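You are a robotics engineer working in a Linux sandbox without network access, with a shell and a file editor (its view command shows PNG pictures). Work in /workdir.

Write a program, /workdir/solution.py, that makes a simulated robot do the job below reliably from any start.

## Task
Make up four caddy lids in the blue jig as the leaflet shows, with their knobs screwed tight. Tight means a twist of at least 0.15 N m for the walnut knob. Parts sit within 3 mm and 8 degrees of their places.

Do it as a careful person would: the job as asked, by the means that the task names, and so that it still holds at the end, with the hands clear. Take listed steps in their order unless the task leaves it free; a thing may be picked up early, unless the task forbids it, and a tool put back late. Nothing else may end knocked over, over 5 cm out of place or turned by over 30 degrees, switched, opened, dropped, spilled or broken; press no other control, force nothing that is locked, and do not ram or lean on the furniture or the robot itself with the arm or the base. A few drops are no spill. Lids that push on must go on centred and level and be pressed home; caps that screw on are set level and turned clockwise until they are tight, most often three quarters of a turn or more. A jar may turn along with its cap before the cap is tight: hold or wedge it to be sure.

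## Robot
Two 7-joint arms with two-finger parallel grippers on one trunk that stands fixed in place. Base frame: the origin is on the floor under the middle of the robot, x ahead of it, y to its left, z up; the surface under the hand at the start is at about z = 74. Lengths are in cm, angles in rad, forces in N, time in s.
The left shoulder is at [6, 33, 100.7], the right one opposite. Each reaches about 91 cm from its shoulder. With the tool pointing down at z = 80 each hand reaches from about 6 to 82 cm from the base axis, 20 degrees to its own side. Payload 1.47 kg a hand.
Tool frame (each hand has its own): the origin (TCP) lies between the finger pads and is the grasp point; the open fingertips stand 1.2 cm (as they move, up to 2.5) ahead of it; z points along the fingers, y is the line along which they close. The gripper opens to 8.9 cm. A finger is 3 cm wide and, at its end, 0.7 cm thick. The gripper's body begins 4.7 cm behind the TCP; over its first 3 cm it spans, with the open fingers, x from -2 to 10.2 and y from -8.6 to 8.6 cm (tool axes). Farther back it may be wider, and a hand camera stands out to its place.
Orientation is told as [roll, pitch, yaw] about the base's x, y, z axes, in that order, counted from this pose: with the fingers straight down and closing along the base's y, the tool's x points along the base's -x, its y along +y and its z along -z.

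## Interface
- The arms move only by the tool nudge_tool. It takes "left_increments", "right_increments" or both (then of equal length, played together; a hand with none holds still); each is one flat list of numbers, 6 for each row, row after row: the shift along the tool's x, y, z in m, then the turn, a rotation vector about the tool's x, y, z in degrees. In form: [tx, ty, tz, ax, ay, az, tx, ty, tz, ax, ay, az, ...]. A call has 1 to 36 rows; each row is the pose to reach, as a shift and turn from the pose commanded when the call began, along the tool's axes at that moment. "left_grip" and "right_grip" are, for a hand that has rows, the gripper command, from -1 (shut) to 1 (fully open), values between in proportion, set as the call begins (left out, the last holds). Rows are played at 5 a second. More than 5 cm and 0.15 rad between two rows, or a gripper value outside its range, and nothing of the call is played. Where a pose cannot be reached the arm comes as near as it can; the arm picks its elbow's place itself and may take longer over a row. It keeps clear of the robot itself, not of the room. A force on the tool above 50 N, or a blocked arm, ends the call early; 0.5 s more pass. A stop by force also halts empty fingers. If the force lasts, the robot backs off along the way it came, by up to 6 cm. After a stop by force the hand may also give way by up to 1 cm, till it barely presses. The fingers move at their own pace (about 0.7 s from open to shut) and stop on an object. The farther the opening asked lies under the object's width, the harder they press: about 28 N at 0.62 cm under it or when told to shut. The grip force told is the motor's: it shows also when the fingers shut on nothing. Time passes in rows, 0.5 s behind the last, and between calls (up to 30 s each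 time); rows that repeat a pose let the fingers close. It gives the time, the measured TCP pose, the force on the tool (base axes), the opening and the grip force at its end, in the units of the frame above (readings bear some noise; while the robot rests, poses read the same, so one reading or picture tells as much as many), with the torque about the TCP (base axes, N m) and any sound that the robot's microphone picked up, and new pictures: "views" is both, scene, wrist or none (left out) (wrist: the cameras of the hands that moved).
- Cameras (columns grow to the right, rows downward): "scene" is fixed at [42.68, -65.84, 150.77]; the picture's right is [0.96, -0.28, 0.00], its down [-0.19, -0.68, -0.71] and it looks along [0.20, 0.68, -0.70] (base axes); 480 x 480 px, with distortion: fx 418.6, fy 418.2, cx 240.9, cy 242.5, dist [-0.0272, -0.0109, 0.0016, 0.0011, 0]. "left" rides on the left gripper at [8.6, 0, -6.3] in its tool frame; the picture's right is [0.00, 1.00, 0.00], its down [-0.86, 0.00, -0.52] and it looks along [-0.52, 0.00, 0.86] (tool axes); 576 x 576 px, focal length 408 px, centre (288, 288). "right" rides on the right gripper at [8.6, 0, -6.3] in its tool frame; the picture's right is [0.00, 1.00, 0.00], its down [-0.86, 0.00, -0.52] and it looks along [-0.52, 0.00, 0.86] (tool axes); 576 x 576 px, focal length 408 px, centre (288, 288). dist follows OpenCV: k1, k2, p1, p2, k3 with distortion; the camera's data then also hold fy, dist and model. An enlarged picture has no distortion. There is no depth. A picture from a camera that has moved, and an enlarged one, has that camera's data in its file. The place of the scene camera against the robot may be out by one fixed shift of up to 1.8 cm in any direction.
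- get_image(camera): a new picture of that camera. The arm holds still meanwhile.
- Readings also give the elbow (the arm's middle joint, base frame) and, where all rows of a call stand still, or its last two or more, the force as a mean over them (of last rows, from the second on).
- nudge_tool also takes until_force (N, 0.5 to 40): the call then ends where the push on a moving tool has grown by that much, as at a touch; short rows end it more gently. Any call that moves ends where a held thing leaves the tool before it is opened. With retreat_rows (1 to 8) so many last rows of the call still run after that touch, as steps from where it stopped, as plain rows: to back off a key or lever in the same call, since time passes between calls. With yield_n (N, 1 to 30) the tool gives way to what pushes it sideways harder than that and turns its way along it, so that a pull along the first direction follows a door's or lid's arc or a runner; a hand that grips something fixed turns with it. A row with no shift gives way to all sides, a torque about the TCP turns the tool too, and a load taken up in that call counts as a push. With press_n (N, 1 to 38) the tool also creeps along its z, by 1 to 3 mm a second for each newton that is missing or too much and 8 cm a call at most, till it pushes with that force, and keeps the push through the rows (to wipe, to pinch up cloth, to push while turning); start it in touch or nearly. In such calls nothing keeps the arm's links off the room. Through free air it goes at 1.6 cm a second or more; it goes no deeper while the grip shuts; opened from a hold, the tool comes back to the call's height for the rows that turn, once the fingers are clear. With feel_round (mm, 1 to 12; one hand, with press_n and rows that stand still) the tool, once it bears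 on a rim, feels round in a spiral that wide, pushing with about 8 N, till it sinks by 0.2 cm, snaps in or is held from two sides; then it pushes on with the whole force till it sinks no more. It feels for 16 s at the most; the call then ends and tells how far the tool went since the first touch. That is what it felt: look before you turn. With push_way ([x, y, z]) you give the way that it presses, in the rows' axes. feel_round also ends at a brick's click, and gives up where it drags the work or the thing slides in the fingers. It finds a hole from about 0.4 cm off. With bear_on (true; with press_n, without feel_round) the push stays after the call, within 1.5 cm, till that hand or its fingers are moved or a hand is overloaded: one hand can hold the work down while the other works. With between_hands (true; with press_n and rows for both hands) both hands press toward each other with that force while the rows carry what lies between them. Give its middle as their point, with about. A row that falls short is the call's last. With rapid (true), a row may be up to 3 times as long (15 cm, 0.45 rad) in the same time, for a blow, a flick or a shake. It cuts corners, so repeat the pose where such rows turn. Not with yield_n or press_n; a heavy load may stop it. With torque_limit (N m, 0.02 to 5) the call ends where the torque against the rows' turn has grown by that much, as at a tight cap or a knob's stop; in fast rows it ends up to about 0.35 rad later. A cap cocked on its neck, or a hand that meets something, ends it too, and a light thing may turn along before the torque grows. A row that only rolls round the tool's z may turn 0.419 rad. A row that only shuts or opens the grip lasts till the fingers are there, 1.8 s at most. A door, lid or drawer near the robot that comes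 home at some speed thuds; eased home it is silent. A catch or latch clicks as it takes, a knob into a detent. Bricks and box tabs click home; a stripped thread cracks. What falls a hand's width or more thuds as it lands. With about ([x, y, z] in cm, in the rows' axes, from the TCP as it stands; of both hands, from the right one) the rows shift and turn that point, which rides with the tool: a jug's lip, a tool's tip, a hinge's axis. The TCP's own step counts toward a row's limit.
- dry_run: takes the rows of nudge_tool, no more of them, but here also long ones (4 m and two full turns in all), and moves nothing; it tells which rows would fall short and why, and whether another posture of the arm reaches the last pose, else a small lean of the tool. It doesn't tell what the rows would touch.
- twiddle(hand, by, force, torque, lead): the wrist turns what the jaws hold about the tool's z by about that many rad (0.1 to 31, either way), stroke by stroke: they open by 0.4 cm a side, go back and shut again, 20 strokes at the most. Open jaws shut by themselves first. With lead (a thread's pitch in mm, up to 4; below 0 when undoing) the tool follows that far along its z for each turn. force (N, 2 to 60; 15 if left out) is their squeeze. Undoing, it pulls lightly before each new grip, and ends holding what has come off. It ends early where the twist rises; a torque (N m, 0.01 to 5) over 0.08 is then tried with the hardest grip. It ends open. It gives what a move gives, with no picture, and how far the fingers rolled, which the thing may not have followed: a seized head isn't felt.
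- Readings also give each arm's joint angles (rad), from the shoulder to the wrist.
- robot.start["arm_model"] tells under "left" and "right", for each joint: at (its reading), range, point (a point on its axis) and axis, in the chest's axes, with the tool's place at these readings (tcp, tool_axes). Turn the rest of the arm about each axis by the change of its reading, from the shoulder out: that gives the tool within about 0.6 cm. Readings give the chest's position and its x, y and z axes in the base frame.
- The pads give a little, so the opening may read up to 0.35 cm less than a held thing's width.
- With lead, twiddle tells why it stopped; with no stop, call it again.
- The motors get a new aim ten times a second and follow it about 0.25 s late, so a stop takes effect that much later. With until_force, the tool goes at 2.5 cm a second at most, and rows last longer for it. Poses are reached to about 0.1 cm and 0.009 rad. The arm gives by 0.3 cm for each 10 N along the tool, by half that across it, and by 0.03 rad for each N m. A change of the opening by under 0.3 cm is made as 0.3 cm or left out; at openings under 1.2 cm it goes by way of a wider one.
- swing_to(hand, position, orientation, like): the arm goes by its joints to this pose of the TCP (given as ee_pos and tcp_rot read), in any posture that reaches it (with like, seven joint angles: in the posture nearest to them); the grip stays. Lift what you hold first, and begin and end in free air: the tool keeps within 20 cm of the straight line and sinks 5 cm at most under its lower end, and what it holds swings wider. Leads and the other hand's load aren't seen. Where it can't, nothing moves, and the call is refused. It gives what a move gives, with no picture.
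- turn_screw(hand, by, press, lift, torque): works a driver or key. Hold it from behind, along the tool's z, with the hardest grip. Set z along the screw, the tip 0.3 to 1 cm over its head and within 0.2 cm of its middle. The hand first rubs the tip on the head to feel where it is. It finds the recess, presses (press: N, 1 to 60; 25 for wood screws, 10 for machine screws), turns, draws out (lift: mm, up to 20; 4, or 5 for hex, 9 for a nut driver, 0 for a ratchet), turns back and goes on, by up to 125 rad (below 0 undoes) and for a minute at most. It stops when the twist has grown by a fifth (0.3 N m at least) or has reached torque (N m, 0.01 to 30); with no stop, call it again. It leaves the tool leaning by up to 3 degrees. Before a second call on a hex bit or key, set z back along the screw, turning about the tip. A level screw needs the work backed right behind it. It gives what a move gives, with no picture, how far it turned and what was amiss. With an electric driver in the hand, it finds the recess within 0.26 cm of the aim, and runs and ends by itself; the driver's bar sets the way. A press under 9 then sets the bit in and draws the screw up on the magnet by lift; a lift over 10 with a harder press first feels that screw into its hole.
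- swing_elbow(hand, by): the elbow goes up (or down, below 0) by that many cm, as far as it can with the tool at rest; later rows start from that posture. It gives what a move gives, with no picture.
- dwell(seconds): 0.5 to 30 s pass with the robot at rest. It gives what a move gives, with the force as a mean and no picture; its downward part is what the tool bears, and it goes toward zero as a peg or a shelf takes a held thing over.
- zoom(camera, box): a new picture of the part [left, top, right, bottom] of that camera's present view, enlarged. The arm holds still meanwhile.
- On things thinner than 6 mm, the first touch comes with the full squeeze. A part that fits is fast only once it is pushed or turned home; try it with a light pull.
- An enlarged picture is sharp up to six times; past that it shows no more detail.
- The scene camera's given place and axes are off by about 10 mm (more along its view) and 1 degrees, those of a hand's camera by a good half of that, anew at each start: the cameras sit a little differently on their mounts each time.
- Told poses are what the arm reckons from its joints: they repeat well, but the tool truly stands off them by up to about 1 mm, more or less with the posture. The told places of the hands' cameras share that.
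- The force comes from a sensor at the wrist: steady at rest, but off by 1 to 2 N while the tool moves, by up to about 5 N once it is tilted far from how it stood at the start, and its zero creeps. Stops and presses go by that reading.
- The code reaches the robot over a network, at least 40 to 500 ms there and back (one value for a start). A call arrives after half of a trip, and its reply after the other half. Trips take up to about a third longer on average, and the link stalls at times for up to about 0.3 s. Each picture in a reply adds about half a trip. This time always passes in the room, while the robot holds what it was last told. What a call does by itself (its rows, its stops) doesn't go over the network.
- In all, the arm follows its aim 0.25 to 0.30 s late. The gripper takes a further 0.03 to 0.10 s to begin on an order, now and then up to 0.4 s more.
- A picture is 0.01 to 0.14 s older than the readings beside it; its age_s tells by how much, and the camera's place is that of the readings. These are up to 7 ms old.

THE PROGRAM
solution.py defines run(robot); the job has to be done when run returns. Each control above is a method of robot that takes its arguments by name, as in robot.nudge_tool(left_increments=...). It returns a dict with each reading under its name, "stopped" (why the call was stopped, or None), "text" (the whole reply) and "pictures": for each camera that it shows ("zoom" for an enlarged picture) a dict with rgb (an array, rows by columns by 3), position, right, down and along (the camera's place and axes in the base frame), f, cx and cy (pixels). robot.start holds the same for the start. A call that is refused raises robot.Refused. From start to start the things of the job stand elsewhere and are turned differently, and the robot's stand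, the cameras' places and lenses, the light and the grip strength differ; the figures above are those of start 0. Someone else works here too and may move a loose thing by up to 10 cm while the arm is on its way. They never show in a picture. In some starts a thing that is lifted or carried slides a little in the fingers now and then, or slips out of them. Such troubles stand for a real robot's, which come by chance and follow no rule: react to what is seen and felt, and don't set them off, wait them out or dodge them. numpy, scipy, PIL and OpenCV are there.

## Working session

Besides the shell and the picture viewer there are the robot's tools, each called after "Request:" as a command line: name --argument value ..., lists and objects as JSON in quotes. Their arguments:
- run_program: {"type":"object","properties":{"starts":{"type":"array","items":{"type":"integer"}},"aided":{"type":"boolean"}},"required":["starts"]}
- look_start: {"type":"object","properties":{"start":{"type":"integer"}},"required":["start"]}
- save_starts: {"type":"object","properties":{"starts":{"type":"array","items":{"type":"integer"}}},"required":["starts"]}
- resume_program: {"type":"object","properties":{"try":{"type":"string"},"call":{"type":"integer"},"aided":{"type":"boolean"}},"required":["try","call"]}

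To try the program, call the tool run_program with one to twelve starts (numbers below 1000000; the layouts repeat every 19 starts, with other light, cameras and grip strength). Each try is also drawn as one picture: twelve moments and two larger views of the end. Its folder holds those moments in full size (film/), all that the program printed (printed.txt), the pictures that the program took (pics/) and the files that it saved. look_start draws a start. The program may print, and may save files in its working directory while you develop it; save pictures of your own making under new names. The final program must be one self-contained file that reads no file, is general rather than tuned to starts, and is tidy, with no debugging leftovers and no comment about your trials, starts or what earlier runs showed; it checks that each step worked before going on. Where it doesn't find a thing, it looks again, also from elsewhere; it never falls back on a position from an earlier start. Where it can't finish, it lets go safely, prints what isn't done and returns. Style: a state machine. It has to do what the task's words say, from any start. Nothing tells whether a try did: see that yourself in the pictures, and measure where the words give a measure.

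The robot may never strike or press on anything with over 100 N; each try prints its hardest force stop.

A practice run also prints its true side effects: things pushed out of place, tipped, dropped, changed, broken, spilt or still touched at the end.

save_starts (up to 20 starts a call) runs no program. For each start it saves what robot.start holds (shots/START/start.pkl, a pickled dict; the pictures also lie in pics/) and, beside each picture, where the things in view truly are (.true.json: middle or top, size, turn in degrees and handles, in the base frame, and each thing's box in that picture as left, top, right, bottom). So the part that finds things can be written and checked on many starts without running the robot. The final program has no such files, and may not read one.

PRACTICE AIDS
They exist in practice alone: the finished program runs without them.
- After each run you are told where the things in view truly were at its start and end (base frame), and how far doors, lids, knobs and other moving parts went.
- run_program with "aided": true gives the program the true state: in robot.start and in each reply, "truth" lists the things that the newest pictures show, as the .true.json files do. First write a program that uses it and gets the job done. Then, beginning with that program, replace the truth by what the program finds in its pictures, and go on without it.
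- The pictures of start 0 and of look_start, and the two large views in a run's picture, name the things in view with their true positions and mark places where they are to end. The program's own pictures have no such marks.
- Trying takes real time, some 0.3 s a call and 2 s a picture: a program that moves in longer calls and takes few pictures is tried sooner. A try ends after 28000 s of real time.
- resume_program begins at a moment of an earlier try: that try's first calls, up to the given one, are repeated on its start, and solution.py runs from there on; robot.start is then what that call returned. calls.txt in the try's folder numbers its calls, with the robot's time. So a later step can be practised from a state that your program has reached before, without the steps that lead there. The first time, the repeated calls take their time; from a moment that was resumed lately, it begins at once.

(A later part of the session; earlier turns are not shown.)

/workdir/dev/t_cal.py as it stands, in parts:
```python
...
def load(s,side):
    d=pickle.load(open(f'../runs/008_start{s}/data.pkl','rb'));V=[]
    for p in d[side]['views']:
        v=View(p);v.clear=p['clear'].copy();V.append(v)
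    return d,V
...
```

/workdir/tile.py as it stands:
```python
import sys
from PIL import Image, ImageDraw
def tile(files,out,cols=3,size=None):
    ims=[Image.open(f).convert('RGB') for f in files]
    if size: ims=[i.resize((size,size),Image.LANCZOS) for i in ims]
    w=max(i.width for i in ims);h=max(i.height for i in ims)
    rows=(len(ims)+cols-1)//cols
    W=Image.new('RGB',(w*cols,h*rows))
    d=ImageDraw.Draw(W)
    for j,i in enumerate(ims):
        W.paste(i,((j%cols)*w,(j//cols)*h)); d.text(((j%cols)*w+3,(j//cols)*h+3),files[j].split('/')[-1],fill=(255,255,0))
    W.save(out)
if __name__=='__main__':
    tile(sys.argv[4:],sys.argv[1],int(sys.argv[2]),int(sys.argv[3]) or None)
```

View /workdir/tmp/a.png

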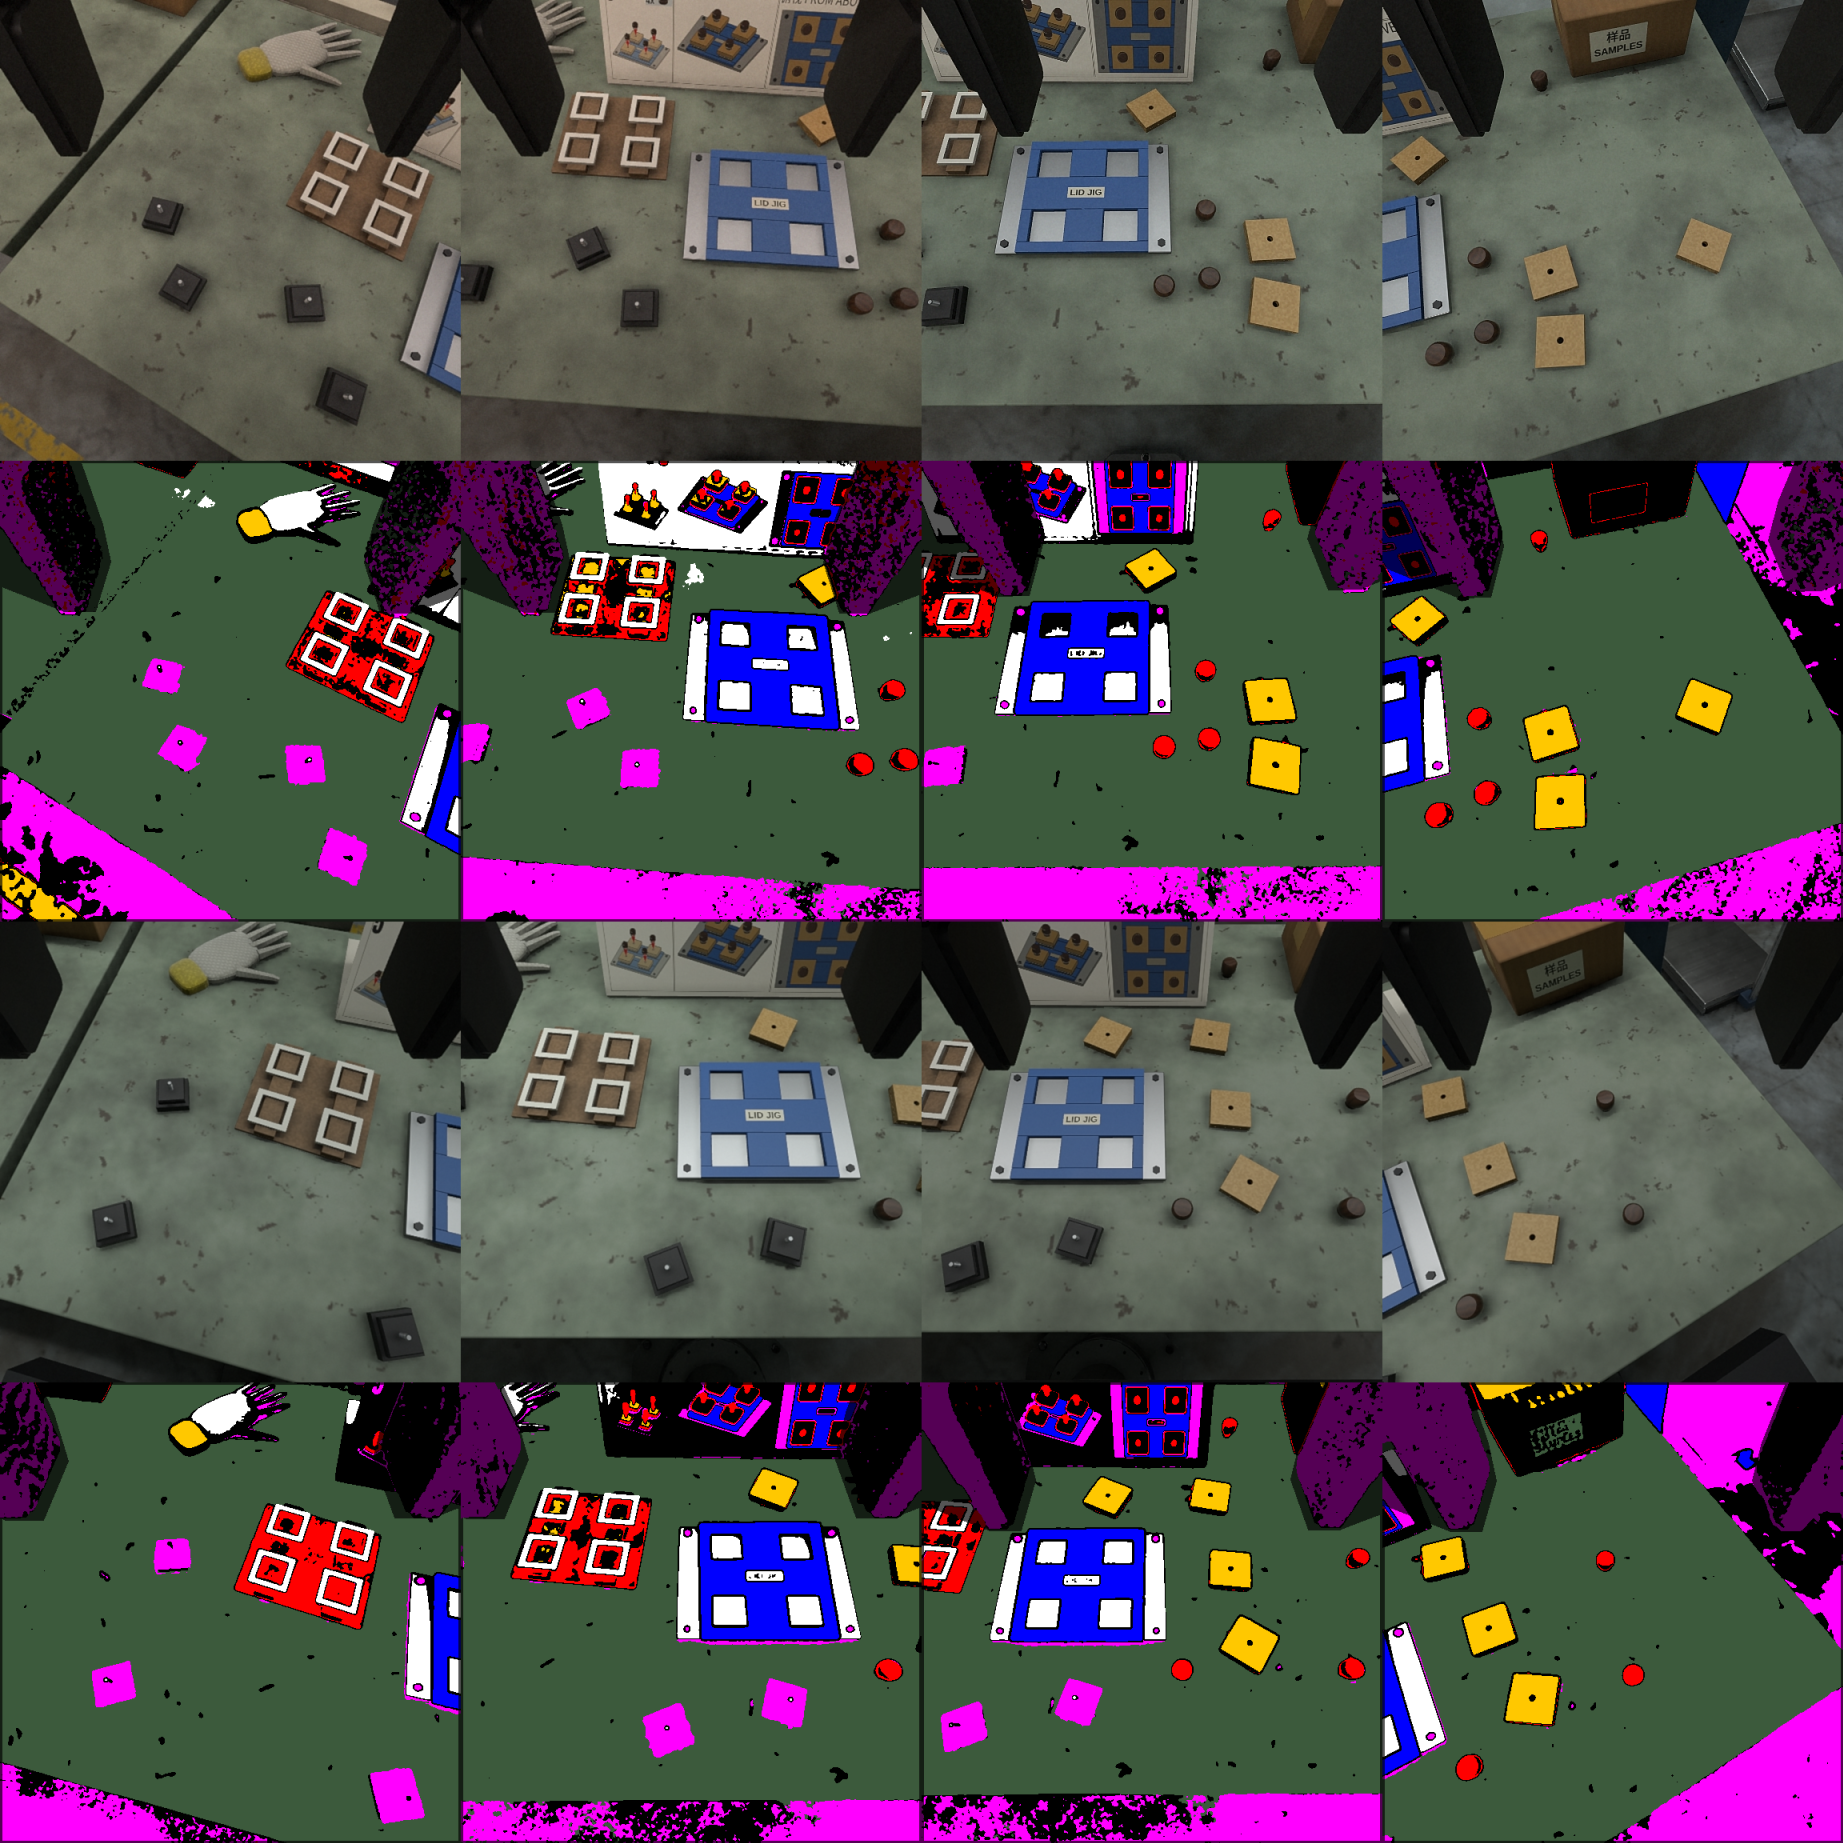

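```bash
cd /workdir; python - <<'EOF'
import pickle
d=pickle.load(open('runs/008_start0/data.pkl','rb'))
for t in d['truth'][:20]: print(t)
d=pickle.load(open('runs/004_start4/core_p3.pkl','rb'))
print(d.keys() if isinstance(d,dict) else type(d))
for k,v in d.items():
    if k not in('rgb','truth'): print(k,str(v)[:200])
EOF
ls runs/004_start4 | tr '\n' ' '; ls runs/004_start4/film; cat runs/004_start4/calls.txt | head -20 | cut -c1-200
```

```text
{'name': 'lid core', 'centre': [52.9, 22.2, 75.8], 'size': [4.4, 4.4, 3.7], 'yaw': -176.0, 'tilt': 0, 'foot_top_z': [74.0, 77.7]}
{'name': 'lid seal', 'centre': [75.1, 33.7, 75.7], 'size': [5.1, 5.1, 0.5], 'yaw': -90.0, 'tilt': 0, 'foot_top_z': [75.5, 76.0]}
{'name': 'bamboo top', 'centre': [59.4, -38.1, 74.6], 'size': [5.6, 5.6, 1.2], 'yaw': 140.0, 'tilt': 0, 'foot_top_z': [74.0, 75.2]}
{'name': 'lid core', 'centre': [54.7, 44.0, 75.8], 'size': [4.4, 4.4, 3.7], 'yaw': 1.0, 'tilt': 0, 'foot_top_z': [74.0, 77.7]}
{'name': 'lid seal', 'centre': [75.1, 24.7, 75.7], 'size': [5.1, 5.1, 0.5], 'yaw': -90.0, 'tilt': 0, 'foot_top_z': [75.5, 76.0]}
{'name': 'bamboo top', 'centre': [52.8, -17.7, 74.6], 'size': [5.6, 5.6, 1.2], 'yaw': -12.0, 'tilt': 0, 'foot_top_z': [74.0, 75.2]}
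{'name': 'lid core', 'centre': [60.2, 29.9, 75.8], 'size': [4.4, 4.4, 3.7], 'yaw': -149.0, 'tilt': 0, 'foot_top_z': [74.0, 77.7]}
{'name': 'lid seal', 'centre': [83.1, 33.7, 75.7], 'size': [5.1, 5.1, 0.5], 'yaw': -90.0, 'tilt': 0, 'foot_top_z': [75.5, 76.0]}
{'name': 'bamboo top', 'centre': [83.0, -2.9, 74.6], 'size': [5.6, 5.6, 1.2], 'yaw': 124.0, 'tilt': 0, 'foot_top_z': [74.0, 75.2]}
{'name': 'lid core', 'centre': [61.7, 51.7, 75.8], 'size': [4.4, 4.4, 3.7], 'yaw': 14.0, 'tilt': 0, 'foot_top_z': [74.0, 77.7]}
{'name': 'lid seal', 'centre': [83.1, 24.7, 75.7], 'size': [5.1, 5.1, 0.5], 'yaw': -90.0, 'tilt': 0, 'foot_top_z': [75.5, 76.0]}
{'name': 'bamboo top', 'centre': [61.2, -18.2, 74.6], 'size': [5.6, 5.6, 1.2], 'yaw': -87.0, 'tilt': 0, 'foot_top_z': [74.0, 75.2]}
{'name': 'walnut knob', 'centre': [54.9, -4.4, 75.3], 'size': [2.6, 2.6, 2.6], 'yaw': -82.0, 'tilt': 0, 'foot_top_z': [74.0, 76.6]}
{'name': 'walnut knob', 'centre': [55.9, -9.9, 75.3], 'size': [2.6, 2.6, 2.6], 'yaw': 105.0, 'tilt': 0, 'foot_top_z': [74.0, 76.6]}
{'name': 'walnut knob', 'centre': [92.5, -22.8, 75.3], 'size': [2.6, 2.6, 2.6], 'yaw': -7.0, 'tilt': 0, 'foot_top_z': [74.0, 76.6]}
{'name': 'walnut knob', 'centre': [65.1, -10.1, 75.3], 'size': [2.6, 2.6, 2.6], 'yaw': -163.0, 'tilt': 0, 'foot_top_z': [74.0, 76.6]}
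dict_keys(['position', 'right', 'down', 'along', 'f', 'cx', 'cy', 'age_s', 'rgb', 'pose', 'width', 'truth'])
position [44.55 10.84 87.37]
right [-0.0055  1.      0.    ]
down [0.8546 0.0047 0.5192]
along [ 0.5192  0.0029 -0.8546]
f 407.7
cx 288.0
cy 288.0
age_s 0.016
pose (array([53.24, 10.91, 81.02]), array([[-9.99983000e-01, -4.99997917e-03,  2.99995800e-03],
       [-4.99995667e-03,  9.99987500e-01,  1.49999150e-05],
       [-2.99999550e-03,  0.00000000e+00, -9.9999
width 4.4
calls.txt core_done.pkl core_done.png core_g.pkl core_g.png core_h0.pkl core_h0.png core_h10.pkl core_h10.png core_h4.pkl core_h4.png core_p0.pkl core_p0.png core_p3.pkl core_p3.png core_up.pkl core_up.png f0.0.pkl f0.0.png f2.6.pkl f2.6.png f4.4.pkl f4.4.png f5.6.pkl f5.6.png f7.0.pkl f7.0.png f8.9.pkl f8.9.png film film.png knob_g.pkl knob_g.png knob_h0.pkl knob_h0.png knob_h10.pkl knob_h10.png knob_h4.pkl knob_h4.png knob_p0.pkl knob_p0.png knob_p3.pkl knob_p3.png knob_up.pkl knob_up.png pics printed.txt seal_done.pkl seal_done.png seal_g.pkl seal_g.png seal_h0.pkl seal_h0.png seal_h10.pkl seal_h10.png seal_h4.pkl seal_h4.png seal_p0.pkl seal_p0.png seal_p3.pkl seal_p3.png seal_up.pkl seal_up.png solution.py top_done.pkl top_done.png top_g.pkl top_g.png top_h0.pkl top_h0.png top_h10.pkl top_h10.png top_h4.pkl top_h4.png top_p0.pkl top_p0.png top_p3.pkl top_p3.png top_up.pkl top_up.png 00_0s.png
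01_10s.png
02_28s.png
03_40s.png
04_52s.png
05_60s.png
06_77s.png
07_86s.png
08_100s.png
09_112s.png
10_129s.png
11_135s.png
1 3.6 s nudge_tool
2 5.1 s nudge_tool
3 6.2 s nudge_tool
4 6.3 s get_image
5 10.4 s nudge_tool
6 12.1 s nudge_tool
7 13.3 s nudge_tool
8 13.4 s get_image
9 16.3 s nudge_tool
10 17.2 s nudge_tool
11 18.6 s nudge_tool
12 18.7 s get_image
13 21.2 s nudge_tool
14 22.1 s nudge_tool
15 23.3 s nudge_tool
16 23.4 s get_image
17 25.7 s nudge_tool
18 26.6 s nudge_tool
19 27.8 s nudge_tool
20 27.9 s get_image
```

```bash
cd /workdir; ls runs/008_start0/film; python tile.py tmp/a.png 3 0 $(ls runs/008_start0/film/*.png | sed -n '2p;3p;4p;5p;8p;9p')
```

```text
00_0s.png
01_6s.png
02_12s.png
03_18s.png
04_25s.png
05_30s.png
06_30s.png
07_36s.png
08_43s.png
09_54s.png
10_60s.png
11_65s.png
```

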